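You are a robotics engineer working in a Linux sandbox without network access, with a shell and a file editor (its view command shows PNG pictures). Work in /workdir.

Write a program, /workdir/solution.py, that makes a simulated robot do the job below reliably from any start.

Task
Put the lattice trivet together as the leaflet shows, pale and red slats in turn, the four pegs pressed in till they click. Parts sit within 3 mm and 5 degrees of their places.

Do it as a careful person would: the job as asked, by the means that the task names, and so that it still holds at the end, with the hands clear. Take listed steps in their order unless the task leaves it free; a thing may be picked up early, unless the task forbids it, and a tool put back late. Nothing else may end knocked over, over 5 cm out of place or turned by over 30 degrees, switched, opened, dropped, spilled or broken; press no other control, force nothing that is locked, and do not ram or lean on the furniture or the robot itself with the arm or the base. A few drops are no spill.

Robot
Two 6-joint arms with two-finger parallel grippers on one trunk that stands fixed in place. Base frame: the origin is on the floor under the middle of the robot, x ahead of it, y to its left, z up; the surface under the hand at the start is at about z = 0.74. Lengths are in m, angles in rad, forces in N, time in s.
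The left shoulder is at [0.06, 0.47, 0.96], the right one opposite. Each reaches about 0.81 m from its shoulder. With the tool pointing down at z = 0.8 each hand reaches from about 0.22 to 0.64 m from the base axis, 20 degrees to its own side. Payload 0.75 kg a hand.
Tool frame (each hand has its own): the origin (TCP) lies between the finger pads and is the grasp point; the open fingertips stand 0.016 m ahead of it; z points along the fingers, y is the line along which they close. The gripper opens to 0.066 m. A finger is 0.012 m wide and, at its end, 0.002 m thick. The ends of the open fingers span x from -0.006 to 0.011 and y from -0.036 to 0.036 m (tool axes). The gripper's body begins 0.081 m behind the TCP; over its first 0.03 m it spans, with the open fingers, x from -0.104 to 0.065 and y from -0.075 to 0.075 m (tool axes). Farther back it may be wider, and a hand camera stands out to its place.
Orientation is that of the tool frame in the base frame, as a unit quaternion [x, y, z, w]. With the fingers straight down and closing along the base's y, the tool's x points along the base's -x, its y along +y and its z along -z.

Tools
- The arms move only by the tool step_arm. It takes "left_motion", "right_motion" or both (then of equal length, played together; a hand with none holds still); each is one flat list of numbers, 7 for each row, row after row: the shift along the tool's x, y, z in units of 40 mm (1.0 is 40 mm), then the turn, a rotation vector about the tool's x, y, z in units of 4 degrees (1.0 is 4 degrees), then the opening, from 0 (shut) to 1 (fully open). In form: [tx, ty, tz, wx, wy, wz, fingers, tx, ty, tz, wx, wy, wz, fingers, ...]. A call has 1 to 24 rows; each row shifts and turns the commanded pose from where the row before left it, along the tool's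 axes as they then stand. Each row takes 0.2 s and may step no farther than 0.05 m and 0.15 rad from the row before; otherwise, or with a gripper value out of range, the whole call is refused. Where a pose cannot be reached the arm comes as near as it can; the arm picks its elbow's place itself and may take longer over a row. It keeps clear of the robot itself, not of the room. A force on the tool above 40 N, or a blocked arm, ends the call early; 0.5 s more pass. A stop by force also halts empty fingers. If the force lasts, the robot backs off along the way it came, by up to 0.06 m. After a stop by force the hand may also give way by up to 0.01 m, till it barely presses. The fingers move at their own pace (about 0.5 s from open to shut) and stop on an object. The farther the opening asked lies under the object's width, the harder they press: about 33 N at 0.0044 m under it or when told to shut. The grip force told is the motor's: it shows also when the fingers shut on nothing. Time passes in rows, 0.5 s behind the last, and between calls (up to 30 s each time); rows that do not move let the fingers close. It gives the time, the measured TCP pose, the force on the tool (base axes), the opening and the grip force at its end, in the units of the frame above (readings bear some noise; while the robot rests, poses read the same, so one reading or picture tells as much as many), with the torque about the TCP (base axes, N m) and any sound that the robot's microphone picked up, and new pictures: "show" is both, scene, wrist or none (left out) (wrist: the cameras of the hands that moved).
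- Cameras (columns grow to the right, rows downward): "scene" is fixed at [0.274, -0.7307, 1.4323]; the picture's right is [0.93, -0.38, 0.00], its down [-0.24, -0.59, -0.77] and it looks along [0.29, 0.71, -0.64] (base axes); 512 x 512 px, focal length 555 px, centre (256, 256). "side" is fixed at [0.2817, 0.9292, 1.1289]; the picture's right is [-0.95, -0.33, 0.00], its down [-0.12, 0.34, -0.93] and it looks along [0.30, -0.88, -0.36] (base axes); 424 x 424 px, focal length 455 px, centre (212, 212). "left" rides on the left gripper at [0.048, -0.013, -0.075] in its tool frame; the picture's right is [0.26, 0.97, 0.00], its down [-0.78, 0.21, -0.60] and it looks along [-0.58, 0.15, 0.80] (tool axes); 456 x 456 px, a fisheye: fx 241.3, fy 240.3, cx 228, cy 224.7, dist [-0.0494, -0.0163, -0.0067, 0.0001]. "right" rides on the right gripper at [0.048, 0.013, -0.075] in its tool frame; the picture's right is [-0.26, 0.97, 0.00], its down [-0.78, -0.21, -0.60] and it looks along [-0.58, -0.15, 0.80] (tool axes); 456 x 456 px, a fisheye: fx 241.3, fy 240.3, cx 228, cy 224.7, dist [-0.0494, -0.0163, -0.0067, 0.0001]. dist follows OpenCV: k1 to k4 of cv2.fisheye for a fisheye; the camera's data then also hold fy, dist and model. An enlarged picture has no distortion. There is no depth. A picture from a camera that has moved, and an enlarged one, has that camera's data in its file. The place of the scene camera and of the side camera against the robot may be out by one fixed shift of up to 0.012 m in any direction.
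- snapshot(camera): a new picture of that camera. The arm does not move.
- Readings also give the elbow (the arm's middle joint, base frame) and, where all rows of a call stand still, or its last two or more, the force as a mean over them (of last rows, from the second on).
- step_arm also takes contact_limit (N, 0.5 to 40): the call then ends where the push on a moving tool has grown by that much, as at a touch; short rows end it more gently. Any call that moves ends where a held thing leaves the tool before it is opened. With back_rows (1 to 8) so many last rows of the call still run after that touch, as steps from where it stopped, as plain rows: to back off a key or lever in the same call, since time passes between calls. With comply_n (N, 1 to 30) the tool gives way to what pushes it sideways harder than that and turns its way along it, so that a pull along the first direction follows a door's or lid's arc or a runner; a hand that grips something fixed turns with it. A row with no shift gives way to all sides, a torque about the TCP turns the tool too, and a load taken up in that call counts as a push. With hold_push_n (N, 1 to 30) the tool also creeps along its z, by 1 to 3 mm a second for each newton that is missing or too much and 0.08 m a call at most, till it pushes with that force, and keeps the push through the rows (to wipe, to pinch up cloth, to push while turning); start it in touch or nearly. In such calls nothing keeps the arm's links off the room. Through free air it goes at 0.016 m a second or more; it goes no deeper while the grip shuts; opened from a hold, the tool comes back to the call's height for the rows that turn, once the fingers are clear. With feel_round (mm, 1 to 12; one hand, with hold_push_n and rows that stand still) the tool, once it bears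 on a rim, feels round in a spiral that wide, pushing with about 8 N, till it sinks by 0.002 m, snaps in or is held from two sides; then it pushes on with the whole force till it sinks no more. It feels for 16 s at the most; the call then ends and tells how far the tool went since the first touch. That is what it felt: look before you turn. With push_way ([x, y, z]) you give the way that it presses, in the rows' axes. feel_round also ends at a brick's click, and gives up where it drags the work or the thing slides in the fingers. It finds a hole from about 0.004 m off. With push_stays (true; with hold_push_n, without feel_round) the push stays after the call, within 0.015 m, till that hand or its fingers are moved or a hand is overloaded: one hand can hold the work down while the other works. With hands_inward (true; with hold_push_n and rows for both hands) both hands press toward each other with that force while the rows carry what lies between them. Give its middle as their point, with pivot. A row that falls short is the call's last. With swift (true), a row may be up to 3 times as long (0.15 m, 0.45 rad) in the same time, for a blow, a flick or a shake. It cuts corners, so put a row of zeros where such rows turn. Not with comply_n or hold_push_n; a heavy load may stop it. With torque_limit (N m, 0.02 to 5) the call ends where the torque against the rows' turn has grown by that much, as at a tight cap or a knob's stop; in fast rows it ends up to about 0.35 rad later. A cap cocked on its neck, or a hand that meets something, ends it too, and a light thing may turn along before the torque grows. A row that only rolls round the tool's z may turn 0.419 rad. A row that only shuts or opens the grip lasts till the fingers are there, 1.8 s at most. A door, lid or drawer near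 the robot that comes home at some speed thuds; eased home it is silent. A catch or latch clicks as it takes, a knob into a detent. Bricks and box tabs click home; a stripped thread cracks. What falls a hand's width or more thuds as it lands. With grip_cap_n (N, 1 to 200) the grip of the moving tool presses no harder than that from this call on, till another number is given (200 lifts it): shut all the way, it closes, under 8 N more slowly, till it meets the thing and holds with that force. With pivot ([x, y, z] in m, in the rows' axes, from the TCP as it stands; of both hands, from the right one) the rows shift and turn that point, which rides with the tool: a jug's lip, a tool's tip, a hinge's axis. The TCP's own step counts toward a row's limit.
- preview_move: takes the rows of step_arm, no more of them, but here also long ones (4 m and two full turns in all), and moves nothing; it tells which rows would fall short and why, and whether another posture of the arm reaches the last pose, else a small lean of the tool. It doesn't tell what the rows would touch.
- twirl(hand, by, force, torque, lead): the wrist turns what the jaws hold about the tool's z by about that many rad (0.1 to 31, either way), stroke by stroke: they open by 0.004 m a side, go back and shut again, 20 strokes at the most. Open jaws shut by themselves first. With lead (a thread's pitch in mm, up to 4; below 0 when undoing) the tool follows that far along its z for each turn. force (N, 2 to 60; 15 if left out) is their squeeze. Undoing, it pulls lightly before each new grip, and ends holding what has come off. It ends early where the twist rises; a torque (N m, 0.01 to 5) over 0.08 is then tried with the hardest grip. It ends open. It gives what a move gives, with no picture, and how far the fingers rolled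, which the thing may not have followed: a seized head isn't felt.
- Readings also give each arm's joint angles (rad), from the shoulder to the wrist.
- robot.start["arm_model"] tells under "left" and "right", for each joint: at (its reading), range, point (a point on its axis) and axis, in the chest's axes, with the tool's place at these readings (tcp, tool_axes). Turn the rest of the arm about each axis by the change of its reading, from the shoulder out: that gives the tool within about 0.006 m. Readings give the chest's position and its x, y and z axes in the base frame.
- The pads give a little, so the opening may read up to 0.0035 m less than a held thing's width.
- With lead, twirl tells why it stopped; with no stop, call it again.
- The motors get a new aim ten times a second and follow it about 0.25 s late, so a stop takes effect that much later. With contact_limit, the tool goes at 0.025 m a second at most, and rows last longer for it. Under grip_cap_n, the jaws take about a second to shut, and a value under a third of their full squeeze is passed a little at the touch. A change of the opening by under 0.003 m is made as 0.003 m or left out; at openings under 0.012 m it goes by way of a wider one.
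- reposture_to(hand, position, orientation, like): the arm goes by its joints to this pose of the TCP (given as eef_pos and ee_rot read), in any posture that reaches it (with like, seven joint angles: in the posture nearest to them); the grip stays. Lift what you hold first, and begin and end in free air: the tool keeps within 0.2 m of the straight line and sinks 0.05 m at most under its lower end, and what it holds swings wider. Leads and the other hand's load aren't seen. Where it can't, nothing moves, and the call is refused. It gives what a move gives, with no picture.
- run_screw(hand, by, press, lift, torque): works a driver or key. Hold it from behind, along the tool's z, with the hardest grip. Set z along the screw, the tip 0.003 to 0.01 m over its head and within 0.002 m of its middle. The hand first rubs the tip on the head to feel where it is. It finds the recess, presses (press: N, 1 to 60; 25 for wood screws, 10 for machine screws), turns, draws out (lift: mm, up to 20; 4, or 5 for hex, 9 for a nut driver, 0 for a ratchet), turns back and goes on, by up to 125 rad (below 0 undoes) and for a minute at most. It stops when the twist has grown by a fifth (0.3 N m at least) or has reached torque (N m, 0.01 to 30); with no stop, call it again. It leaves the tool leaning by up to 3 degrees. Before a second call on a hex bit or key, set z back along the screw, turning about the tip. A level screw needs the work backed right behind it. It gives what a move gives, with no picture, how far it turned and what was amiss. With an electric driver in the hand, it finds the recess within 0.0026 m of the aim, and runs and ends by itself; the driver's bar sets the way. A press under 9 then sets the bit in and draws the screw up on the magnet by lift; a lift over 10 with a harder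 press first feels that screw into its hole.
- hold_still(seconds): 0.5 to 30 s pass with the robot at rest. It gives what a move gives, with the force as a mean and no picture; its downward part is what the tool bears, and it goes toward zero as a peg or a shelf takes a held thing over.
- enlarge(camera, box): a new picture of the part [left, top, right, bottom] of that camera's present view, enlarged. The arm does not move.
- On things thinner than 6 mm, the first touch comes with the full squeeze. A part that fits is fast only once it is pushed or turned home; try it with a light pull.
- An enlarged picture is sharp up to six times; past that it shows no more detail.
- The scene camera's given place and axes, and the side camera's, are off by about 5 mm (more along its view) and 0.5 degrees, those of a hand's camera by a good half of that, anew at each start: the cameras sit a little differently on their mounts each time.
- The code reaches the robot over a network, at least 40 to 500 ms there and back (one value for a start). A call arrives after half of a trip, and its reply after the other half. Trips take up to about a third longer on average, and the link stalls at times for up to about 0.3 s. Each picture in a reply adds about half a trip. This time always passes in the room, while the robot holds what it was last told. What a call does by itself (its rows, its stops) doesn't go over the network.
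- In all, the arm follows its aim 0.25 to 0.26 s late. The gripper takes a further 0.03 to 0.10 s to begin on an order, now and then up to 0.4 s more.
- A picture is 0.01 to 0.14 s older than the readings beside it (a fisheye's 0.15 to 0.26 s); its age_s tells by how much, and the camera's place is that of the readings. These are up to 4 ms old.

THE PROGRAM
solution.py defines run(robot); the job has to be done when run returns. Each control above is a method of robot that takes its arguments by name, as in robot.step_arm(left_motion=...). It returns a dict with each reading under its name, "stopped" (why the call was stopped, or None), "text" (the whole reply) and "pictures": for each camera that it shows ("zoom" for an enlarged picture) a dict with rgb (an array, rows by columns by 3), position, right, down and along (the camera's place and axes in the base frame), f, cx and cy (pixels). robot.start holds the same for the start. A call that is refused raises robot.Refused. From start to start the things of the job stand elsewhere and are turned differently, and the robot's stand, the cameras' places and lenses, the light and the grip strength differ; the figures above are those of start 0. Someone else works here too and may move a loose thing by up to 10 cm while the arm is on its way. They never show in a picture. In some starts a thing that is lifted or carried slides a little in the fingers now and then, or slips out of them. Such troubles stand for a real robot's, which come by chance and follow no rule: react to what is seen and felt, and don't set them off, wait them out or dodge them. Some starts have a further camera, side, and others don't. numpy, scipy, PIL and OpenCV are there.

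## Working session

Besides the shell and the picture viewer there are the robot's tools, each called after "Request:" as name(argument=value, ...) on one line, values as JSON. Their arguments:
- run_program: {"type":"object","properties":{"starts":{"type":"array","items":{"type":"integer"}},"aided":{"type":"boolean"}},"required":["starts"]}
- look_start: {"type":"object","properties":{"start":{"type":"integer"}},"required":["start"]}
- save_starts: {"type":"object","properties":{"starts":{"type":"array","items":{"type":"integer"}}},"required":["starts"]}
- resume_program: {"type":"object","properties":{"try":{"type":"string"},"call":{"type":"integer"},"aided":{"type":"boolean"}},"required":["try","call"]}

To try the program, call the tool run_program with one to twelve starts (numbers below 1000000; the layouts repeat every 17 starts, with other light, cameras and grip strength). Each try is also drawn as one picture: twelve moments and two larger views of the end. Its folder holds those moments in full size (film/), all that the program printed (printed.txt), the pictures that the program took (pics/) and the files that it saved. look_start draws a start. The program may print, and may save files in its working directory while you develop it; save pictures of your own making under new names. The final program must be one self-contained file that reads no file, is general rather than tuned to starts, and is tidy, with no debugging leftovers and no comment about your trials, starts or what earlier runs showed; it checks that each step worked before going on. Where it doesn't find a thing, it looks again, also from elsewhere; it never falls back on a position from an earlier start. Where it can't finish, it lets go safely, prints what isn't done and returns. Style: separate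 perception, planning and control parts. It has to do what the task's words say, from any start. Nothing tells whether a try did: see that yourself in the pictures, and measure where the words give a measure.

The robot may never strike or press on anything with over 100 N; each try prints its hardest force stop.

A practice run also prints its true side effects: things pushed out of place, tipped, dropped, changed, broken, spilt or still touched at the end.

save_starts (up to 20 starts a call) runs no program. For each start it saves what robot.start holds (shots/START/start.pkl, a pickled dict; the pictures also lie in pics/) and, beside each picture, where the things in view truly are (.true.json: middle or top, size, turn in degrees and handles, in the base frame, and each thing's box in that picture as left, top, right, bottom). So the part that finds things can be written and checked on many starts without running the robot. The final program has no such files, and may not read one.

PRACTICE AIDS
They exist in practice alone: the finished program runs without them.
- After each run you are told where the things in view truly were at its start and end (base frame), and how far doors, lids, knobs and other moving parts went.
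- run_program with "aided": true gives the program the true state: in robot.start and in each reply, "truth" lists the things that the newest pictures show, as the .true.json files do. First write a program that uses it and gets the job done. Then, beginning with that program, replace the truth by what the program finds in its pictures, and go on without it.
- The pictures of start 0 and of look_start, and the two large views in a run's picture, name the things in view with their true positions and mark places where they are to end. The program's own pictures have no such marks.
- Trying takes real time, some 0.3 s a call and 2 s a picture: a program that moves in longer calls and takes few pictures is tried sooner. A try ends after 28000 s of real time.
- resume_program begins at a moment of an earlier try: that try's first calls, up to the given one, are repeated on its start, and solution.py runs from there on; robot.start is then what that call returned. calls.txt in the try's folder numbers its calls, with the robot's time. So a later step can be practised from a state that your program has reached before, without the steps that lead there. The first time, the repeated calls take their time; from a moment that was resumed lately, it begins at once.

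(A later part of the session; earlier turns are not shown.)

```bash
cd /workdir; cat src/p2_picture.py
```

```text
# =============================================================================
# Perception: pictures
# =============================================================================

def camera_pose(data):
    axes = np.array([data["right"], data["down"], data["along"]]).T
    return pose(Rotation.from_matrix(axes).as_matrix(), data["position"])


class Lens:
    """Maps between points in a camera's frame and its pixels."""

    def __init__(self, data):
        self.size = data["rgb"].shape[0]
        self.focal = np.array([data["f"], data.get("fy", data["f"])])
        self.centre = np.array([data["cx"], data["cy"]])
        self.distortion = np.r_[1, data["dist"]] if data.get("model") == "fisheye" else None

    def project(self, points):
        if self.distortion is None:
            scale = 1 / np.maximum(points[..., 2], 1e-4)
        else:
            radius = norm(points[..., :2]) + 1e-12
            angle = np.minimum(np.arctan2(radius, points[..., 2]), 1.3)
            scale = angle * np.polyval(self.distortion[::-1], angle ** 2) / radius
        return points[..., :2] * scale[..., None] * self.focal + self.centre

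    def open_pixels(self, mount, gap, margin):
        """The pixels that show more than the fingers and the rim of the lens."""
        mask = np.zeros((self.size, self.size), np.uint8)
        if self.distortion is None:
            mask[:] = 1
        else:
            cv2.circle(mask, tuple(int(c) for c in self.centre), int(0.97 * self.focal[0]), 1, -1)
            mask[int(self.centre[1] + 0.7 * self.focal[1]):] = 0
        heights = np.sort(np.r_[FINGER[:, 0], -0.005, -0.06])
        corners = apply(inverse(mount), finger_corners(gap, heights).reshape(-1, 3)).reshape(2, -1, 4, 3)
        for finger in corners:
            for a, b in zip(finger, finger[1:]):
                ends = np.vstack([a, b])
                pixels = self.project((ends[:, None] + ends[None]).reshape(-1, 3) / 2)
                cv2.fillConvexPoly(mask, cv2.convexHull(np.clip(pixels, -5000, 5000).astype(np.int32)), 0)
        mask[[0, -1]] = mask[:, [0, -1]] = 0
        return cv2.distanceTransform(mask, cv2.DIST_L2, 3) > margin


def sample(image, pixels, interpolation=cv2.INTER_LINEAR):
    """An image's values at pixel positions; zero outside of it."""
    count, width = pixels.size // 2, 256
    places = np.resize(np.float32(pixels - 0.5), (count // width + 1, width, 2))
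    return cv2.remap(image, places, None, interpolation).reshape(-1, *image.shape[2:])[:count].reshape(
        pixels.shape[:-1] + image.shape[2:])


# How much a pixel looks like each material, as weights of its log red, green and blue.
CUES = {
    "grey": (-1.0, 0.0, 1.0),
    "dark": (0.8, -1.9, 0.75),
    "red": (1.0, -1.6, 0.5),
    "pale": (-1.7, 1.0, 0.95),
    "brass": (0.3, 0.7, -1.3),
    "wood": (-0.3, 1.3, -1.0),
}


class Picture:
    """A hand camera's picture. Its pose follows the arm's latest calibration."""

    def __init__(self, arm, data, calibrated=True):
        self.arm, self.joints, self.lens = arm, arm.joints, Lens(data)
        self.data, self.rgb, self.offset = data, data["rgb"], pose()
        self.light = cv2.GaussianBlur((self.rgb.astype(np.float32) / 255) ** 2.2, (0, 0), 0.7)
        self.log = np.log(cv2.GaussianBlur(self.rgb.astype(np.float32), (0, 0), 0.7) + 12)
        margin = self.lens.focal[0] * (0.017 if calibrated else 0.06)
        self.usable = self.lens.open_pixels(arm.mount, arm.gap, margin).astype(np.uint8)
        self.cues = {material: cue_of(self.log, material) for material in CUES}

    @property
    def pose(self):
        return self.offset @ self.arm.kinematics.tool(self.joints) @ self.arm.mount

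    def align(self, seen, where):
        """Corrects the picture's pose so that a thing seen in it lies at a given pose."""
        self.offset = where @ inverse(seen.pose) @ self.offset

    def edginess(self):
        """How strong an edge runs near each pixel, for eight directions of its normal."""
        down, right = np.gradient(self.log, axis=(0, 1))
        maps = []
        for angle in np.arange(8) * np.pi / 8:
            slope = norm(right * np.float32(np.cos(angle)) + down * np.float32(np.sin(angle))) * self.usable
            slope = cv2.dilate(slope / (slope + 0.08), np.ones((3, 3)))
            maps.append(cv2.GaussianBlur(slope, (0, 0), 1) - 0.5 * cv2.GaussianBlur(slope, (0, 0), 6))
        return np.array(maps)

    def pixels(self, points):
        return self.lens.project(apply(inverse(self.pose), points))

    def shows(self, points, around=()):
        """Which points lie in the picture, and not behind these things."""
        seen, eye = sample(self.usable, self.pixels(points), cv2.INTER_NEAREST) > 0, self.pose[None, :3, 3]
        for thing in around:
            back, grown = inverse(thing.pose), thing.shape.boxes + np.array([[-4e-4], [4e-4]])
            seen &= first_hit(apply(back, eye)[0], apply(back, points), grown) > 1
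        return seen


# =============================================================================
# Perception: fitting a shape's edges
# =============================================================================

class EdgeSamples:
    """The edges of a shape that a picture should show, and where it does show them."""

    def __init__(self, picture, shape, where, around):
        self.picture, self.shape, self.material = picture, shape, shape.material
        self.to_camera = inverse(picture.pose) @ where
        self.eye = eye = inverse(self.to_camera)[:3, 3]
        edges = shape.edges_from(eye)
        facing = [((eye - edges[:, :3]) * edges[:, i:i + 3]).sum(1) >= 0 for i in (6, 9)]
        edges = edges[np.where(edges[:, 12] > 0, facing[0] | facing[1], facing[0] & facing[1])]
        edges = edges[first_hit(eye, edges[:, :3], shape.boxes + np.array([[3e-4], [-3e-4]])) > 1]
        self.whole_length = edges[:, 13].sum()
        seen = picture.shows(apply(where, edges[:, :3]), around)
        self.points, tangents, self.lengths = edges[seen, :3], edges[seen, 3:6], edges[seen, 13]
        self.spans = self.project(self.points[:, None] + np.outer(self.lengths, (-0.9, 0.9))[..., None] * tangents[:, None])
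        across = np.cross(tangents, unit(eye - self.points))
        self.lengths = self.lengths * norm(across)
        self.across = across = unit(across)
        self.pixels = self.project(self.points)
        along = unit(self.project(self.points + 1e-4 * tangents) - self.pixels)
        moved = (self.project(self.points + 1e-4 * across) - self.pixels) / 1e-4
        normals = moved - along * (moved * along).sum(1)[:, None]
        self.normals, self.scales = unit(normals), norm(normals)
        self.jacobian = np.c_[np.cross(self.points, across), across] * self.scales[:, None]
        sides = [shape.covers(eye, self.points + way * 8e-4 * across) for way in (1, -1)]
        self.polarity = sides[0].astype(int) - sides[1]

    def project(self, points):
        return self.picture.lens.project(apply(self.to_camera, points))

    def slope(self, lines):
        light = sample(self.picture.light, lines)
        return 0.4 * norm(np.gradient(light, axis=1) / (light.mean(1, keepdims=True) + 0.01))

    def search(self, width, by_material):
        """Offset and strength of the picture's edge near each sample."""
        step = max(0.5, width / 5)
        offsets = np.arange(-int(3 * width / step) - 3, int(3 * width / step) + 4) * step
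        lines = self.pixels[:, None] + offsets[None, :, None] * self.normals[:, None]
        if by_material:
            slope = np.gradient(sample(self.picture.cues[self.material], lines), axis=1)
            slope = np.maximum(slope * self.polarity[:, None], 0)
        else:
            slope = self.slope(lines)
        slope = slope / step * sample(self.picture.usable, lines, cv2.INTER_NEAREST)
        weights = (slope * np.exp(-0.25 * (offsets / width) ** 2)) ** 4
        return (weights @ offsets) / (weights.sum(1) + 1e-30), weights.max(1) ** 0.25

    def contrast(self):
        """How much more the shape's side of each sample looks like its material."""
        steps = np.array([-2.2, 2.2])[None, :, None] * self.normals[:, None]
        cue = sample(self.picture.cues[self.material], self.pixels[:, None] + steps)
        return (cue[:, 1] - cue[:, 0]) * self.polarity

    def purity(self):
        """How free the shape's side of each sample is of edges that aren't the shape's own."""
        inside = self.points[:, None] + np.outer(self.polarity, np.linspace(0, 0.009, 28))[..., None] * self.across[:, None]
        covered = self.shape.covers(self.eye, inside.reshape(-1, 3)).reshape(inside.shape[:2])
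        slope, weights = self.foreign_slope(inside)
        return 1 / (1 + ((slope * covered * (weights > 0)).max(1) / 0.06) ** 4 * (self.shape is not PEG))

    def foreign_slope(self, lines):
        """The picture's slope along lines on the shape, and its pixels per point away from the shape's own edges."""
        foreign, pixels = self.picture.usable.copy(), self.project(lines)
        cv2.polylines(foreign, np.round(self.spans - 0.5).astype(np.int32), False, 0, 5)
        steps = np.maximum(norm(np.gradient(pixels, axis=1)), 0.3)
        return self.slope(pixels) / steps, steps * sample(foreign, pixels, cv2.INTER_NEAREST)

    def directions(self):
        """Which of eight directions each sample's normal has, and weights that favour the rare ones."""
        directions = np.round(np.arctan2(*self.normals.T[::-1]) * 8 / np.pi).astype(int) % 8
        return directions, np.bincount(directions)[directions] ** -0.5


def agreement(edges, poses):
    """Where edge samples show at each of many poses near their own, and how strong an edge runs there."""
    picture, some = edges.picture, np.s_[::1 + len(edges.points) // 200]
    pixels = picture.lens.project(apply(inverse(picture.pose) @ poses, edges.points[some]))
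    columns, rows = np.moveaxis(np.clip(pixels, 0, picture.lens.size - 1).astype(int), -1, 0)
    return pixels, picture.edginess[edges.directions()[0][some], rows, columns], some


def likely_poses(picture, guess, poses, count, around=()):
    """Those of many poses near a guess whose edges agree best with a picture, and differ."""
    edges = EdgeSamples(picture, guess.shape, guess.pose, around)
    pixels, strengths, some = agreement(edges, poses)
    scores, chosen = strengths @ edges.directions()[1][some], []
    while len(chosen) < count and len(edges.points):
        best = np.argmax(scores)
        chosen.append(poses[best])
        scores[norm(pixels - pixels[best]).max(1) < 5] = -np.inf
    return chosen


def best_pose(pictures, guess, poses, around=()):
    """The one of many poses near a guess at which the most edge shows in all pictures, and how much."""
    scores = np.zeros(len(poses))
    for picture in pictures:
        edges = EdgeSamples(picture, guess.shape, guess.pose, around)
        _, strengths, some = agreement(edges, poses)
        scores += (strengths - 0.1) @ edges.lengths[some] * some.step
    return scores.max(), poses[np.argmax(scores)]


def widths_from(pixels):
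    """Ever narrower search widths for a first guess that may be this far off."""
    return list(np.geomspace(max(pixels, 2), 1.7, int(4 * np.log(max(pixels, 2) / 1.7)) + 2)) + [1.4, 1.2, 1.2]


def fit_edges(pictures, guess, pixels, spread, around=(), axes=np.eye(3), by_material=True):
    """Fits a thing to pictures; spread is the guess's doubt in turn and shift along axes."""
    shape, where = guess.shape, guess.pose
    into_axes = np.kron(np.eye(2), axes.T @ where[:3, :3]) / np.asarray(spread)[:, None]
    prior = into_axes.T @ into_axes
    for width in widths_from(pixels):
        information, pull = prior.copy(), prior @ twist_of(inverse(where) @ guess.pose)
        found = []
        for picture in pictures:
            edges = EdgeSamples(picture, shape, where, around)
            if len(edges.points) > 5:
                offsets, strengths = edges.search(width, by_material and width > 1.5)
                found.append((edges, offsets, np.minimum(strengths / 0.05, 1)))
        if not found:
            return Thing(shape, guess.pose, 0)
        jacobian = np.vstack([edges.jacobian for edges, _, _ in found])
        offsets, strengths = [np.concatenate([item[i] for item in found]) for i in (1, 2)]
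        step = np.zeros(6)
        for robustness in (1.5, 0.6, 0.35):
            misses = offsets - jacobian @ step
            weighted = jacobian.T * strengths / (1 + (misses / (robustness * width)) ** 2) / (0.8 * width) ** 2
            step = np.linalg.solve(information + weighted @ jacobian, pull + weighted @ offsets)
        where = where @ nudge(step)
    matches = strengths * np.exp(-(misses / 0.8) ** 2)
    lengths = np.concatenate([edges.lengths for edges, _, _ in found])
    outline = np.concatenate([edges.polarity != 0 for edges, _, _ in found]) * lengths
    contrast = np.concatenate([np.clip(edges.contrast() / 0.12, 0, 1) for edges, _, _ in found])
    thing = Thing(shape, where, outline @ (np.sqrt(matches) * contrast) / (outline.sum() + 1e-9))
    thing.evidence = lengths @ (matches - 0.35)
    weights = np.concatenate([edges.directions()[1] for edges, _, _ in found])
    thing.match = weights @ (matches * np.concatenate([edges.purity() for edges, _, _ in found])) / weights.sum()
    thing.seen = max(edges.lengths.sum() / edges.whole_length for edges, _, _ in found)
    thing.information = weighted @ jacobian
    return thing


# =============================================================================
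# Perception: finding things on the table
# =============================================================================

FAIR_MATCH, SURE_MATCH = 0.42, 0.5
LEVEL_SPREAD = (1e-4, 1e-4, 0.02, 0.004, 0.004, 1e-5)
MAP_CORNER, MAP_CELL, MAP_SHAPE = np.array([0.10, -0.70]), 0.002, (400, 700)


def map_points(heights):
    rows, columns = np.indices(MAP_SHAPE) * MAP_CELL
    return np.dstack([rows + MAP_CORNER[0], columns + MAP_CORNER[1], np.broadcast_to(heights, MAP_SHAPE)])


def from_above(pictures, heights):
    """The pictures' log colours at these heights over the map, less their median, and where they hold."""
    points, total, count = map_points(heights), 0, 0
    for picture in pictures:
        pixels, steepness = picture.pixels(points), unit(picture.pose[:3, 3] - points)[..., 2]
        weights = sample(picture.usable, pixels, cv2.INTER_NEAREST) * np.maximum(steepness - 0.45, 0) ** 2
        colours = sample(picture.log, pixels)
        if weights.any():
            colours -= np.median(colours[weights > 0][::9], 0)
        total, count = total + colours * weights[..., None], count + weights
    return np.float32(total / (count[..., None] + 1e-9)), np.float32(count > 0.005)


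def cue_of(colours, material):
    return colours @ np.float32(CUES[material])


def stencil(rectangles, border, yaw, reach):
    """Kernels for an outline of rectangles (middle x, half length, half width): its rim, and its border on each side."""
    rows, columns = (np.indices((2 * reach + 1,) * 2) - reach) * MAP_CELL
    local = np.dstack([rows, columns]) @ turn(yaw * Z)[:2, :2]
    inside = np.array([np.subtract(halves, np.abs(local - (x, 0))) for x, *halves in rectangles])
    core, whole, grown = [np.clip((inside + more * border) / MAP_CELL + 0.5, 0, 1).prod(-1).max(0) for more in (-2, 0, 1)]
    kernels = [whole - core, (grown - whole) * (local[..., 1] > 0), (grown - whole) * (local[..., 1] < 0)]
    return [np.float32(kernel / kernel.sum()) for kernel in kernels]


def peaks(scores, least, count, apart):
    """The cells of the best scores that lie apart from each other."""
    best = (scores > least) & (scores == cv2.dilate(scores, np.ones((2 * int(apart / MAP_CELL) + 1,) * 2)))
    return sorted(map(tuple, np.argwhere(best)), key=lambda cell: -scores[cell])[:count]


def find_outline(cue, holds, rectangles, border, yaws, least, count, apart):
    """Places (x, y, yaw) where an outline made of rectangles stands out from its border on the map."""
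    reach = int(max(np.hypot(abs(x) + a + border, b + border) for x, a, b in rectangles) / MAP_CELL) + 1
    rows, columns = np.nonzero(holds)
    if not len(rows):
        return []
    window = np.s_[rows.min():rows.max() + 1, columns.min():columns.max() + 1]
    layers = np.dstack([cue * holds, holds])[window]
    scores = []
    for yaw in yaws:
        totals = np.array([cv2.filter2D(layers, -1, kernel, borderType=cv2.BORDER_CONSTANT)
                           for kernel in stencil(rectangles, border, yaw, reach)])
        (rim, left, right), shares = totals[..., 0] / np.maximum(totals[..., 1], 0.05), totals[..., 1]
        beside = (left * shares[1] + right * shares[2]) / np.maximum(shares[1] + shares[2], 0.05)
        uneven = 0.4 * np.abs(left - right) * np.minimum(shares[1], shares[2])
        scores.append((rim - beside - uneven) * np.clip(1.4 * np.minimum(shares[0], shares[1:].mean(0)) - 0.3, 0, 1))
    corner = MAP_CORNER + np.array([rows.min(), columns.min()]) * MAP_CELL
    return [(*(corner + np.array(cell) * MAP_CELL), yaws[np.argmax([score[cell] for score in scores])])
            for cell in peaks(np.max(scores, 0), least, count, apart)]


def find_frame(picture, heading, steps):
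    """The frame with the parts of these steps, anywhere in one picture and the way round nearer to heading; or None."""
    yaws, reds = heading + np.arange(-15, 15) * 6 * DEG, [STEPS[step][1] for step in steps if STEPS[step][0] is RED_SLAT]
    colours, holds = from_above([picture], TABLE + 0.012)
    places = find_outline(cue_of(colours, "grey"), holds, [(0, *FRAME.INNER)], 0.016, yaws, 0.03, 3, 0.04)
    if reds:
        colours, holds = from_above([picture], TABLE + 0.032)
        stripes = [(place[0, 3], *RED_SLAT.size[1::-1] / 2) for place in reds]
        places = find_outline(cue_of(colours, "red"), holds, stripes, 0.012, yaws, 0.03, 3, 0.02) + places
    found = []
    for x, y, yaw in places:
        frame = Thing(FRAME, flat_pose(x, y, TABLE + FRAME_HEIGHT, yaw))
        for pixels in (14, 4):
            if steps:
                frame = track_trivet(picture, frame.pose, steps)
            else:
                frame = fit_edges([picture], frame, pixels, (0.06,) * 3 + (0.02,) * 3)
        if frame.seen > 0.3 and (frame.match > SURE_MATCH if steps else frame.score > 0.6):
            found.append(frame)
            if frame.match > 0.6:
                break
    return max(found, key=lambda frame: frame.evidence, default=None)


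def plainness(pictures, part, around):
    """How free a bar's faces are of edges that cross them, as notches do where the part's pose has none."""
    shape, crossed, total = part.shape, 0, 1e-9
    (half, side, top), shares = shape.bounds[1], np.linspace(-0.6, 0.6, 4)
    ring = [(0, way * side, share * top) for way in (-1, 1) for share in shares]
    ring += [(0, share * side, way * top) for way in (-1, 1) for share in shares]
    lines = np.array(ring)[:, None] + np.outer(np.arange(2 * MM - half, half - 2 * MM, MM), X)
    points = lines.reshape(-1, 3)
    for picture in pictures * (shape is not PEG):
        edges = EdgeSamples(picture, shape, part.pose, around)
        seen = np.abs(first_hit(edges.eye, points, shape.boxes) - 1) < 1e-3
        seen[seen] = picture.shows(apply(part.pose, points[seen]), around)
        slope, weights = edges.foreign_slope(lines)
        weights = weights * seen.reshape(weights.shape)
        crossed, total = crossed + (weights * slope ** 4 / (slope ** 4 + 0.07 ** 4)).sum(), total + weights.sum()
    return np.exp(-3 * max(crossed / total - 0.02, 0))


def fit_resting(picture, guess, around):
    """Fits a thing that is taken to rest as the guess does."""
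    tilt = 0.04 if guess.shape is PEG else 0.01
    part = fit_edges([picture], guess, 20, (tilt, tilt, 0.15, 0.015, 0.015, 0.0015), around)
    part.score *= plainness([picture], part, around)
    return part


def fit_seated(pictures, shape, place, around):
    """Fits a part that should lie in a place, but may stand proud of it at either end."""
    pitch = 0.009 / shape.size[0] * (shape is not PEG)
    starts = [place @ shift(rise * Z) @ spin(Y, way * pitch) for rise, way in ((0, 0), (0.0045, 1), (0.0045, -1), (0.009, 0))]
    fits = [fit_edges(pictures, Thing(shape, start), 4, (0.02,) * 3 + (0.003,) * 3, around, by_material=False)
            for start in starts]
    return max(fits, key=lambda fit: fit.match + 0.05 * (fit is fits[0]))


HELD_SPREAD = (0.015, 0.1, 0.015, 0.004, 0.0005, 0.003)


def fit_held(picture, guess):
    """Fits a thing that lies flat between the pads of the picture's hand, and may have slid."""
    tool, grid = picture.arm.tool, np.arange(-5, 6) * 0.0016
    x, z, pitch = combinations(grid, grid[1:-1], np.arange(-14, 15) * (0.06 if guess.shape is PEG else 0.016))
    pad = tool @ shift(FINGERTIP - 0.006 * Z)
    poses = pad @ flat_pose(x, 0, z, 0) @ spin(Y, pitch) @ inverse(pad) @ guess.pose
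    fits = [fit_edges([picture], Thing(guess.shape, where), 2.5, HELD_SPREAD, (), tool[:3, :3], False)
            for where in [guess.pose] + likely_poses(picture, guess, poses, 4)]
    return max(fits, key=lambda fit: fit.match + 0.05 * (fit is fits[0]))


def fit_held_closely(close_up, guesses):
    """Refines guesses of a held thing in an enlarged picture."""
    axes = close_up.arm.tool[:3, :3]
    fits = [fit_edges([close_up], guess, pixels, HELD_SPREAD, (), axes, False) for guess in guesses for pixels in (4, 9)]
    return max(fits, key=lambda fit: fit.match)


def find_hole(picture, guess, around):
    """Where an end bar's hole shows in the plane of the bar's top: a rim of steep shading in a plain face."""
    offsets = np.stack(combinations(*[np.arange(-100, 101) * 0.2 * MM] * 2, [0]), 1)
    points, distances = guess + offsets.reshape(201, 201, 3), norm(offsets).reshape(201, 201)
    shown = np.float32(picture.shows(guess + offsets, around).reshape(201, 201))
    slope = np.hypot(*np.gradient(cv2.GaussianBlur(sample(picture.log, picture.pixels(points)).mean(2), (0, 0), 1)))
    steep = slope ** 2 / (slope ** 2 + max(0.018, 2 * np.median(slope)) ** 2)
    rings = [np.float32(np.abs(distances[60:-60, 60:-60] - HOLE_RIM - more * MM) < 0.75 * MM) for more in (-0.45, 1.05)]
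    rim, face = [cv2.filter2D(steep * shown, -1, ring) / np.maximum(cv2.filter2D(shown, -1, ring), 0.6 * ring.sum())
                 for ring in rings]
    scores = (rim - face) * (distances < 0.012)
    note('hole', scores.max(), offsets[np.argmax(scores)] * 1000)
    return guess + offsets[np.argmax(scores)] if scores.max() > 0.22 else None


def find_peg_over_hole(close_ups, peg, hole, hand):
    """The pose of a held peg against a hole, from enlarged pictures that show both; or None."""
    views, weight, pull = {}, 0.02 * np.eye(3), np.zeros(3)
    for picture in close_ups:
        sight = hole - picture.pose[:3, 3]
        pixels = picture.lens.focal[0] / norm(sight) * MM
        fits = [fit_edges([picture], peg, doubt * pixels, (0.03,) * 3 + (0.002,) * 3, [hand], by_material=doubt > 2)
                for doubt in (1.5, 4)]
        seen = max(fits, key=lambda fit: fit.match)
        found = find_hole(picture, hole, [seen, hand])
        note('over', picture.arm.side, [round(float(f.match), 2) for f in fits], seen.seen, (tip_of(seen.pose) - tip_of(peg.pose)) * 1000, picture=picture, things=[seen])
        if found is not None and seen.match > 0.4:
            across = np.eye(3) - np.outer(unit(sight), unit(sight))
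            weight, pull = weight + across, pull + across @ (tip_of(seen.pose) - tip_of(peg.pose) + hole - found)
            views[picture] = tip_of(seen.pose)
    if not views:
        return None
    guess = Thing(PEG, shift(np.linalg.solve(weight, pull)) @ peg.pose)
    for picture, tip in views.items():
        picture.offset = shift(tip_of(guess.pose) - tip)
    return fit_edges(views, guess, 4, (0.03,) * 3 + (0.001,) * 3, [hand], by_material=False).pose


def track_trivet(picture, where, steps, around=()):
    """Fits the frame, with the parts of these steps in it, near where it was."""
    guess, grid = Thing(assembly(tuple(sorted(steps))), where), np.arange(-6, 7) * 0.002
    x, y, yaw = combinations(grid, grid, np.arange(-4, 5) * 0.014)
    spread = (0.004, 0.004, 0.02, 0.003, 0.003, 0.0015)
    fits = [fit_edges([picture], Thing(guess.shape, start), 3, spread, around, by_material=False)
            for start in likely_poses(picture, guess, where @ flat_pose(x, y, 0, yaw), 2, around)]
    return max(fits, key=lambda fit: fit.match, default=guess)


def track_end_bar(picture, guess, peg, around):
    """Fits an end bar that may have slid on the frame, or swung about a peg that is in it."""
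    grid = np.arange(-5, 6) * 0.0013 * (peg is None)
    x, y, yaw = combinations(np.unique(grid), np.unique(grid), np.arange(-7, 8) * 0.012)
    pivot = shift((peg or guess).position)
    starts = likely_poses(picture, guess, pivot @ flat_pose(x, y, 0, yaw) @ inverse(pivot) @ guess.pose, 2, around)
    fits = [fit_edges([picture], Thing(END_BAR, start), 2.5, LEVEL_SPREAD, around, by_material=False) for start in starts]
    return max(fits, key=lambda fit: fit.match, default=guess)
```

```bash
cd /workdir; cat src/p2x_find.py src/p3_calib.py
```

```text
# =============================================================================
# Perception: what else stands on the table
# =============================================================================

BOARD = block("board", 0.33, 0.24, BOARD_THICKNESS)
HOLDER = block("peg holder", 0.220, 0.026, 0.028, (-0.09, -0.03, 0.03, 0.09))
HOLDER_OFFSET = 0.098
LEAFLET = Shape("leaflet", "grey", [[[0, -0.23, 0], [0.12, 0.23, 0.30]]])
LEAFLET_LEAN = 27 * DEG
CLOTH_LAYERS = ((0.008, 0.03), (0.03, 0.06), (0.055, 0.09))


def disc(diameter):
    return cv2.getStructuringElement(cv2.MORPH_ELLIPSE, (int(diameter / MAP_CELL) | 1,) * 2)


def blobs(mask, narrowest):
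    """The outlines, in cells, of those patches of a mask that are this wide."""
    mask = cv2.morphologyEx(np.uint8(mask), cv2.MORPH_OPEN, disc(narrowest))
    return cv2.findContours(mask, cv2.RETR_EXTERNAL, cv2.CHAIN_APPROX_NONE)[0]


def square(middle, half):
    return middle + half * box_points([[-1, -1, 0], [1, 1, 0]], 0.5)


def footprints(things, margin=0.0):
    """The cells of the map that things cover, or come this near to."""
    mask = np.zeros(MAP_SHAPE, np.uint8)
    for thing in things:
        cells = (thing.points[:, 1::-1] - MAP_CORNER[::-1]) / MAP_CELL
        cv2.fillConvexPoly(mask, cv2.convexHull(np.round(cells).astype(np.int32)), 1)
    return cv2.dilate(mask, disc(2 * margin)) > 0


def best_views(pictures, points, count=3):
    """The pictures that show points most fully and from nearest by."""
    merits = [picture.shows(points).mean() ** 2 / norm(picture.pose[:3, 3] - points.mean(0)) ** 2 for picture in pictures]
    return [pictures[i] for i in np.argsort(merits)[::-1][:count] if merits[i] > 0.2 * max(merits)]


def find_table(colours, holds):
    """The cells of the map that belong to the table."""
    bare = (np.ptp(colours, axis=2) < 0.16) & (colours.mean(2) > -0.8) & (holds > 0)
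    outline = cv2.convexHull(max(blobs(bare, 0.02), key=cv2.contourArea))
    return cv2.fillConvexPoly(np.zeros(MAP_SHAPE, np.uint8), outline, 1) > 0


def find_cloths(colours, holds):
    """Wide patches of strong colour, as heaps that rise towards their middle and reach into what is unseen."""
    vivid = cv2.morphologyEx(np.uint8((colours[..., 0] - colours[..., 1:].min(2) > 0.28) & (holds > 0)),
                             cv2.MORPH_CLOSE, disc(0.03))
    cloths = []
    for outline in blobs(vivid, 0.036):
        if cv2.contourArea(outline) * MAP_CELL ** 2 > 0.004:
            patch = cv2.fillPoly(np.zeros(MAP_SHAPE, np.uint8), [outline], 1)
            patch |= cv2.dilate(patch, disc(0.06)) & np.uint8(~colours.any(2))
            cv2.fillConvexPoly(patch, cv2.convexHull(cv2.findNonZero(patch)), 1)
            inward, boxes = cv2.distanceTransform(patch, cv2.DIST_L2, 5) * MAP_CELL, []
            for inset, height in CLOTH_LAYERS:
                spots = MAP_CORNER + np.argwhere(inward > inset) * MAP_CELL
                strips = np.array_split(spots, 5) if len(spots) > 50 else []
                boxes += [[[*strip.min(0), 0], [*strip.max(0), height]] for strip in strips]
            cloths.append(Thing(Shape("cloth", "cloth", boxes), shift(TABLE * Z)))
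    return cloths


def find_leaflet(colours, holds, boards):
    """The leaflet beyond the boards, from the white band along its foot."""
    middle, points = np.mean([board.position for board in boards], 0), map_points(TABLE)
    beyond = (points[..., 0] > middle[0] + 0.11) & (np.abs(points[..., 1] - middle[1]) < 0.235)
    cue, yaws = np.clip(cue_of(colours, "grey"), 0, 0.25), np.arange(84, 97, 2) * DEG
    feet = find_outline(cue, holds * beyond, [(0, 0.21, 0.015)], 0.02, yaws, 0.0, 1, 0.1)
    return [Thing(LEAFLET, flat_pose(x, middle[1], TABLE, yaw - np.pi / 2) @ shift(-0.02 * X) @ spin(Y, LEAFLET_LEAN))
            for x, _, yaw in feet]


def find_boards(pictures):
    colours, holds = from_above(pictures, TABLE + 0.008)
    cue, yaws = np.clip(cue_of(colours, "wood"), -0.03, 0.12), np.arange(-18, 19, 1.5) * DEG
    x, y, yaw = combinations(np.arange(-10, 11) * 0.003, np.arange(-10, 11) * 0.003, np.arange(-3, 4) * 0.012)
    slips, boards = flat_pose(x, y, 0, yaw), []
    for x, y, yaw in find_outline(cue, holds, [(0, *BOARD.size[:2] / 2)], 0.008, yaws, 0.02, 2, 0.2):
        guess = Thing(BOARD, flat_pose(x, y, TABLE, yaw))
        views = best_views(pictures, guess.points, 4)
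        start = Thing(BOARD, best_pose(views, guess, guess.pose @ slips)[1])
        boards.append(fit_edges(views, start, 4, LEVEL_SPREAD, by_material=False))
    return boards


def find_holder(pictures, boards):
    """The peg holder along the outer side of one of the boards."""
    x, y, yaw = combinations(np.arange(-16, 17) * 0.002, np.arange(-4, 5) * 0.002, np.arange(-2, 3) * 0.015)
    fits = []
    for board in boards:
        guess = Thing(HOLDER, board.pose @ shift([0, np.sign(board.position[1]) * HOLDER_OFFSET, BOARD_THICKNESS]))
        views = best_views(pictures, guess.points)
        fits += [fit_edges(views, Thing(HOLDER, start), 2, LEVEL_SPREAD, by_material=False)
                 for start in likely_poses(views[0], guess, guess.pose @ flat_pose(x, y, 0, yaw), 3)]
    return max(fits, key=lambda fit: fit.match)


def find_stock(pictures):
    """Both boards that the parts lie on, and the peg holder."""
    boards = find_boards(pictures)
    if len(boards) < 2:
        raise Trouble("the boards with the parts are not in sight")
    return boards + [find_holder(pictures, boards)]


def find_fixtures(pictures):
    """The table's cells, and what stands on it apart from the trivet's parts."""
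    stock, (colours, holds) = find_stock(pictures), from_above(pictures, TABLE + 0.008)
    beside = holds * (ground(map_points(TABLE), stock) == TABLE)
    return find_table(colours, holds), stock + find_leaflet(colours, holds, stock[:2]) + find_cloths(colours, beside)


def board_match(pictures, board):
    """How well pictures bear out that a board lies where it did."""
    return max((fit_edges([picture], board, 6, (1e-4, 1e-4, 0.01, 0.003, 0.003, 0.001), by_material=False).match
                for picture in best_views(pictures, board.points, 4)), default=0)


def has_moved(pictures, board, boards):
    """Whether a board is better seen as one of these, in another place."""
    found = min(boards, key=lambda found: norm(found.position - board.position))
    moved = norm(found.points - board.points).max() > 0.01
    return moved and board_match(pictures, found) > board_match(pictures, board) + 0.1


# =============================================================================
# Perception: the loose parts
# =============================================================================

# The least and the greatest redness, yellowness and brightness of each part against the table.
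TINTS = {RUNNER: [(-0.2, -0.4, -3), (0.27, 0.3, -0.25)], END_BAR: [(-0.3, -0.5, -1), (0.25, 0.0, 0.7)],
         PALE_SLAT: [(-0.4, -0.18, -0.2), (0.04, 0.16, 2)], RED_SLAT: [(0.28, -0.4, -3), (2, 0.4, 0.2)],
         PEG: [(-0.2, 0.2, -3), (0.4, 2, 2)]}


def colours_at(picture, points):
    return sample(picture.log, picture.pixels(points))[picture.shows(points)]


def table_colour(pictures, frame):
    """The log colour that a camera gives the lit table around the frame."""
    ring = apply(frame.pose, box_points([[-0.17, -0.11, -0.025], [0.17, 0.11, -0.025]], 0.01))
    ring = ring[box_distance(apply(inverse(frame.pose), ring), FRAME.bounds) > 0.015]
    colours = np.vstack([colours_at(picture, ring) for picture in pictures])
    return np.median(colours[colours[:, 1] >= np.median(colours[:, 1])], 0)


def colour_match(pictures, part):
    """How well a part has its own colour, from 0 to 1."""
    core = apply(part.pose, np.outer(np.linspace(-0.4, 0.4, 9) * part.shape.size[0], X))
    colours = np.vstack([colours_at(picture, core) - picture.arm.table_colour for picture in pictures])
    red, green, blue = np.median(colours, 0) if len(colours) else np.zeros(3)
    tint = np.array([red - green, green - blue, (red + green + blue) / 3])
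    return np.exp(-(max(box_distance(tint, np.array(TINTS[part.shape])), 0) / 0.07) ** 2)


def laid_down(shape, where, face, supports):
    """How a bar comes to rest at a level place when it is rolled by so many quarter turns."""
    along = np.linspace(-0.49, 0.49, 24) * shape.size[0]
    height, width = shape.size[2 - face % 2], shape.size[1 + face % 2]
    heights = ground(apply(where, along[:, None, None] * X + np.outer([-0.2, 0.2], width * Y)), supports).max(1)
    near, far = combinations(np.arange(12), np.arange(12, 24))
    slopes = (heights[far] - heights[near]) / (along[far] - along[near])
    middles = heights[near] - slopes * along[near]
    best = np.argmax(middles - 1e-5 * np.abs(slopes))
    return (flat_pose(*where[:2, 3], middles[best], yaw_of(where)) @ spin(Y, -np.arctan(slopes[best]))
            @ shift(height / 2 * Z) @ spin(X, face * np.pi / 2))


def peg_laid_down(spot, heading, supports):
    """How a peg lies with its head at a spot and its shaft pointing back from a heading."""
    where = flat_pose(*spot[:2], 0, heading)
    head, tip = ground(apply(where, np.outer([-0.003, -0.029], X)), supports)
    tilt = PEG_LYING + np.clip((tip - head) / 0.027, -0.6, 0.6)
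    return shift((head + 0.009 * np.sin(tilt) + PEG.HEAD / 2 * np.abs(np.cos(tilt))) * Z) @ where @ spin(Y, tilt)


def fit_loose(pictures, guess, around):
    """Fits a part whose rest is only roughly known."""
    tilt, yaw = (0.1, 0.2) if guess.shape is PEG else (0.03, 0.06)
    part = fit_edges(pictures, guess, 5, (tilt, tilt, yaw, 0.006, 0.006, 0.003), around)
    part.score *= colour_match(pictures, part) * plainness(pictures, part, around)
    return part


def peg_at(pictures, spot, supports, around):
    """The peg whose head lies near a spot, whichever way it points; on the holder it mostly stands."""
    height = ground(spot[None], supports)[0]
    on_holder = ground(square(spot, 0.004), [thing for thing in supports if thing.shape is HOLDER]).max()
    upright = flat_pose(*spot[:2], max(height, on_holder) + PEG.HEAD / 2, 0) @ spin(Y, np.pi * (on_holder == TABLE))
    views = best_views(pictures, square(upright[:3, 3], 0.02))
    slips = flat_pose(*combinations(*[np.arange(-4, 5) * 0.002] * 2), 0, 0)
    rests = [upright] + [peg_laid_down(spot, heading, supports) for heading in np.arange(24) * 15 * DEG]
    starts = [best_pose(views, Thing(PEG, rest), slips @ rest, around) for rest in rests]
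    starts = [start for _, start in starts[:1] + sorted(starts[1:], key=lambda start: -start[0])[:3]]
    fits = [fit_loose(views, Thing(PEG, start), around) for start in starts]
    for fit, start in zip(fits, starts):
        fit.score *= np.exp(-(max(abs(fit.position[2] - start[2, 3]) - 0.004, 0) / 0.006) ** 2)
        if fit is not fits[0] and fit.position[2] > TABLE + 0.04:
            fit.score *= 0.7
    return max(fits, key=lambda fit: merit(fit) * max(fit.evidence, MM) ** 0.3)


def find_pegs(pictures, cue, holds, supports, around, count):
    cue, spots = np.clip(cue, 0, 0.8), []
    for outline, yaws in (([(0, 0.008, 0.008)], [0]), ([(0, 0.006, 0.009), (-0.018, 0.012, 0.004)], np.arange(24) * 15 * DEG)):
        for x, y, _ in find_outline(cue, holds, outline, 0.006, yaws, 0.12, count + 3, 0.012):
            if all(norm(spot - (x, y, 0)) > 0.005 for spot in spots):
                spots.append(np.array([x, y, 0]))
    return [peg_at(pictures, spot, supports, around) for spot in spots]


def find_bars(shape, pictures, cue, holds, supports, around, count):
    half_sizes = (shape.size[0] / 2, 0.013 if shape is END_BAR else 0.008)
    yaws = np.linspace(0, np.pi, int(300 * half_sizes[0]), endpoint=False)
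    along, across, twist = combinations(np.arange(-8, 9) * 0.002, np.arange(-5, 6) * 0.002, np.arange(-3, 4) * 0.003)
    slips = flat_pose(along, across, 0, twist / half_sizes[0])
    found, tries = [], 0
    for x, y, yaw in find_outline(np.clip(cue, -0.15, 0.4), holds, [(0, *half_sizes)], 0.012, yaws, 0.03, 30, 0.016):
        level, fits = flat_pose(x, y, 0, yaw), []
        sure = [part for part in found if merit(part) > 0.5]
        if len(sure) >= count or tries > count + 6:
            break
        if any((np.abs(apply(inverse(level), part.position[None])[0, :2]) < half_sizes).all() for part in sure):
            continue
        for face in range(2 if shape is END_BAR else 4):
            guess = Thing(shape, laid_down(shape, level, face, supports))
            views = best_views(pictures, guess.points)
            fits += [fit_loose(views, Thing(shape, start), around) for start in
                     likely_poses(views[0], guess, level @ slips @ inverse(level) @ guess.pose, 2, around)]
        found, tries = distinct(sorted(found + sorted(fits, key=merit)[-1:], key=merit, reverse=True)), tries + 1
    return found


def merit(part):
    return part.score * part.match


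def credit(part, scene):
    """How likely a find is real; parts seldom stray far from the boards, pegs from their holder."""
    homes = [thing for thing in scene.fixtures if thing.shape is (HOLDER if part.shape is PEG else BOARD)]
    away = min(distance_from(home, part.position) for home in homes)
    return (merit(part) + 0.2 * part.match) * (1 - 0.4 * np.clip(away / 0.15 - 1, 0, 1))


def overlaps(part, other):
    """Whether two finds take up much the same room."""
    inside = box_distance(apply(inverse(other.pose), part.points), other.shape.bounds) < 0.003
    return inside.mean() > 0.3


def distinct(parts, others=()):
    """Those of the parts that overlap neither an earlier one nor the others."""
    kept = []
    for part in parts:
        if not any(overlaps(part, other) for other in [*others, *kept]):
            kept.append(part)
    return kept


def find_parts(pictures, scene, shapes, region=True):
    """The parts of these shapes that are missing from the scene, as far as they show in a region of the map.

    Gives those that are sure, and hunches that would need a closer look.
    """
    around, points = scene.things(), map_points(TABLE)
    clutter = [thing for thing in around if thing.shape is LEAFLET or thing.shape.material == "cloth"]
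    supports = [thing for thing in around if thing not in clutter + scene.loose]
    boards = np.float32(ground(points, [thing for thing in supports if thing.shape is BOARD]))
    heights = np.maximum(ground(points, supports), cv2.blur(cv2.dilate(boards, disc(0.06)), (25, 25)))
    colours, holds = from_above(pictures, heights + 0.010)
    holds *= ~footprints(clutter, 0.012) & region
    found, hunches = [], []
    for shape in shapes:
        count = scene.missing(shape)
        cue, free = cue_of(colours, shape.material), holds * ~footprints(scene.loose + found, 0.003)
        finder = find_pegs if shape is PEG else functools.partial(find_bars, shape)
        parts = finder(pictures, cue, free, supports, around + found, count) if count else []
        parts = distinct(sorted(parts, key=lambda part: -credit(part, scene)), found + scene.parts())
        found += [part for part in parts if merit(part) > (0.27 if shape is PEG else 0.42)][:count]
        hunches += parts
    return found, [hunch for hunch in hunches if distinct([hunch], found)]


# =============================================================================
# Perception: calibrating the arms
# =============================================================================

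def locate_camera(arm, pictures):
    """The camera's pose in the tool frame, from the open fingertips in its pictures."""
    blend = Picture(arm, dict(pictures[0].data, rgb=np.median([picture.rgb for picture in pictures], 0)))
    blend.usable[:] = 1
    camera = arm.mount[:3, 3]
    guess = Thing(Fingertips(arm.gap, camera), arm.tool @ shift(camera))
    tips = fit_edges([blend], guess, 9, (0.004,) * 6)
    return shift(camera) @ inverse(tips.pose) @ blend.pose if tips.score > 0.6 else arm.mount


class Sighting:
    """The frame as one picture showed it, while it stood at its stay'th place."""

    JOINT_DOUBT = 0.001

    def __init__(self, picture, frame, stay):
        self.arm, self.joints, self.stay = picture.arm, picture.joints, stay
        self.in_camera = inverse(picture.pose) @ frame.pose
        tools = self.arm.kinematics.tool(self.joints + self.JOINT_DOUBT * np.eye(6))
        swings = twist_of(inverse(frame.pose) @ tools @ self.arm.mount @ self.in_camera)
        covariance = 2 * np.linalg.inv(frame.information + np.eye(6)) + swings.T @ swings + 2e-8 * np.eye(6)
        self.weight = np.linalg.cholesky(np.linalg.inv(covariance)).T

    @property
    def pose(self):
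        return self.arm.kinematics.tool(self.joints) @ self.arm.mount @ self.in_camera


def solve_calibration(arms, sightings, stays):
    """The arms' corrected kinematics, the frame's last place, and how far each sighting can be trusted."""
    doubt = np.array([15, 8, 8, 50, 30, 30, 4, 5, 4, 4, 2, 1.5, 4, 4, 4, 1, 1, 1.5]) * 1e-3
    stay_of = np.unique(stays, return_inverse=True)[1]
    arm_of = np.array([arms.index(sighting.arm) for sighting in sightings])
    joints, in_camera, weights = [np.array([getattr(sighting, name) for sighting in sightings])
                                  for name in ("joints", "in_camera", "weight")]

    def unpack(values):
        models = [Kinematics(arm.side, part * doubt) for arm, part in zip(arms, values[:36].reshape(2, 18))]
        x, y, yaw = values[36:].reshape(-1, 3).T
        return models, flat_pose(x, y, TABLE + FRAME_HEIGHT, yaw)

    def misfits(values):
        models, places = unpack(values)
        cameras = np.zeros((len(sightings), 4, 4))
        for i, arm in enumerate(arms):
            cameras[arm_of == i] = models[i].tool(joints[arm_of == i]) @ arm.mount
        return (weights @ twist_of(inverse(places[stay_of]) @ cameras @ in_camera)[..., None])[..., 0]

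    def residuals(values, trust):
        return np.r_[(misfits(values) * trust[:, None]).ravel(), values[:36]]

    lasts = {stay: sighting.pose for stay, sighting in zip(stay_of, sightings)}
    values = np.r_[np.zeros(36), np.ravel([[*where[:2, 3], yaw_of(where)] for where in lasts.values()])]
    trust = np.ones(len(sightings))
    for limit in (30, 10, 5, 4):
        values = least_squares(residuals, values, args=(trust,), loss="soft_l1", f_scale=2, x_scale="jac",
                               max_nfev=8).x
        trust = 1 / (1 + (norm(misfits(values)) / limit) ** 4)
    models, places = unpack(values)
    return models, places[-1], 1 / (1 + (norm(misfits(values)) / 7) ** 4)


def calibrate(arms, sightings):
    """Corrects the arms' kinematics, allowing for one unseen move of the frame; gives its place and the trust."""
    stays = np.array([sighting.stay for sighting in sightings])
    solution = solve_calibration(arms, sightings, stays)
    if (solution[2][stays == stays[-1]] < 0.5).sum() > 1:
        splits = [stays + (np.arange(len(stays)) >= at) for at in np.flatnonzero(stays == stays[-1])[1:]]
        other, split = max(((solve_calibration(arms, sightings, split), split) for split in splits),
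                           key=lambda option: option[0][2].sum())
        if other[2].sum() > solution[2].sum() + 1.3:
            solution = other
            for sighting, stay in zip(sightings, split):
                sighting.stay = stay
    for arm, model in zip(arms, solution[0]):
        arm.kinematics = model
    return solution[1:]
```

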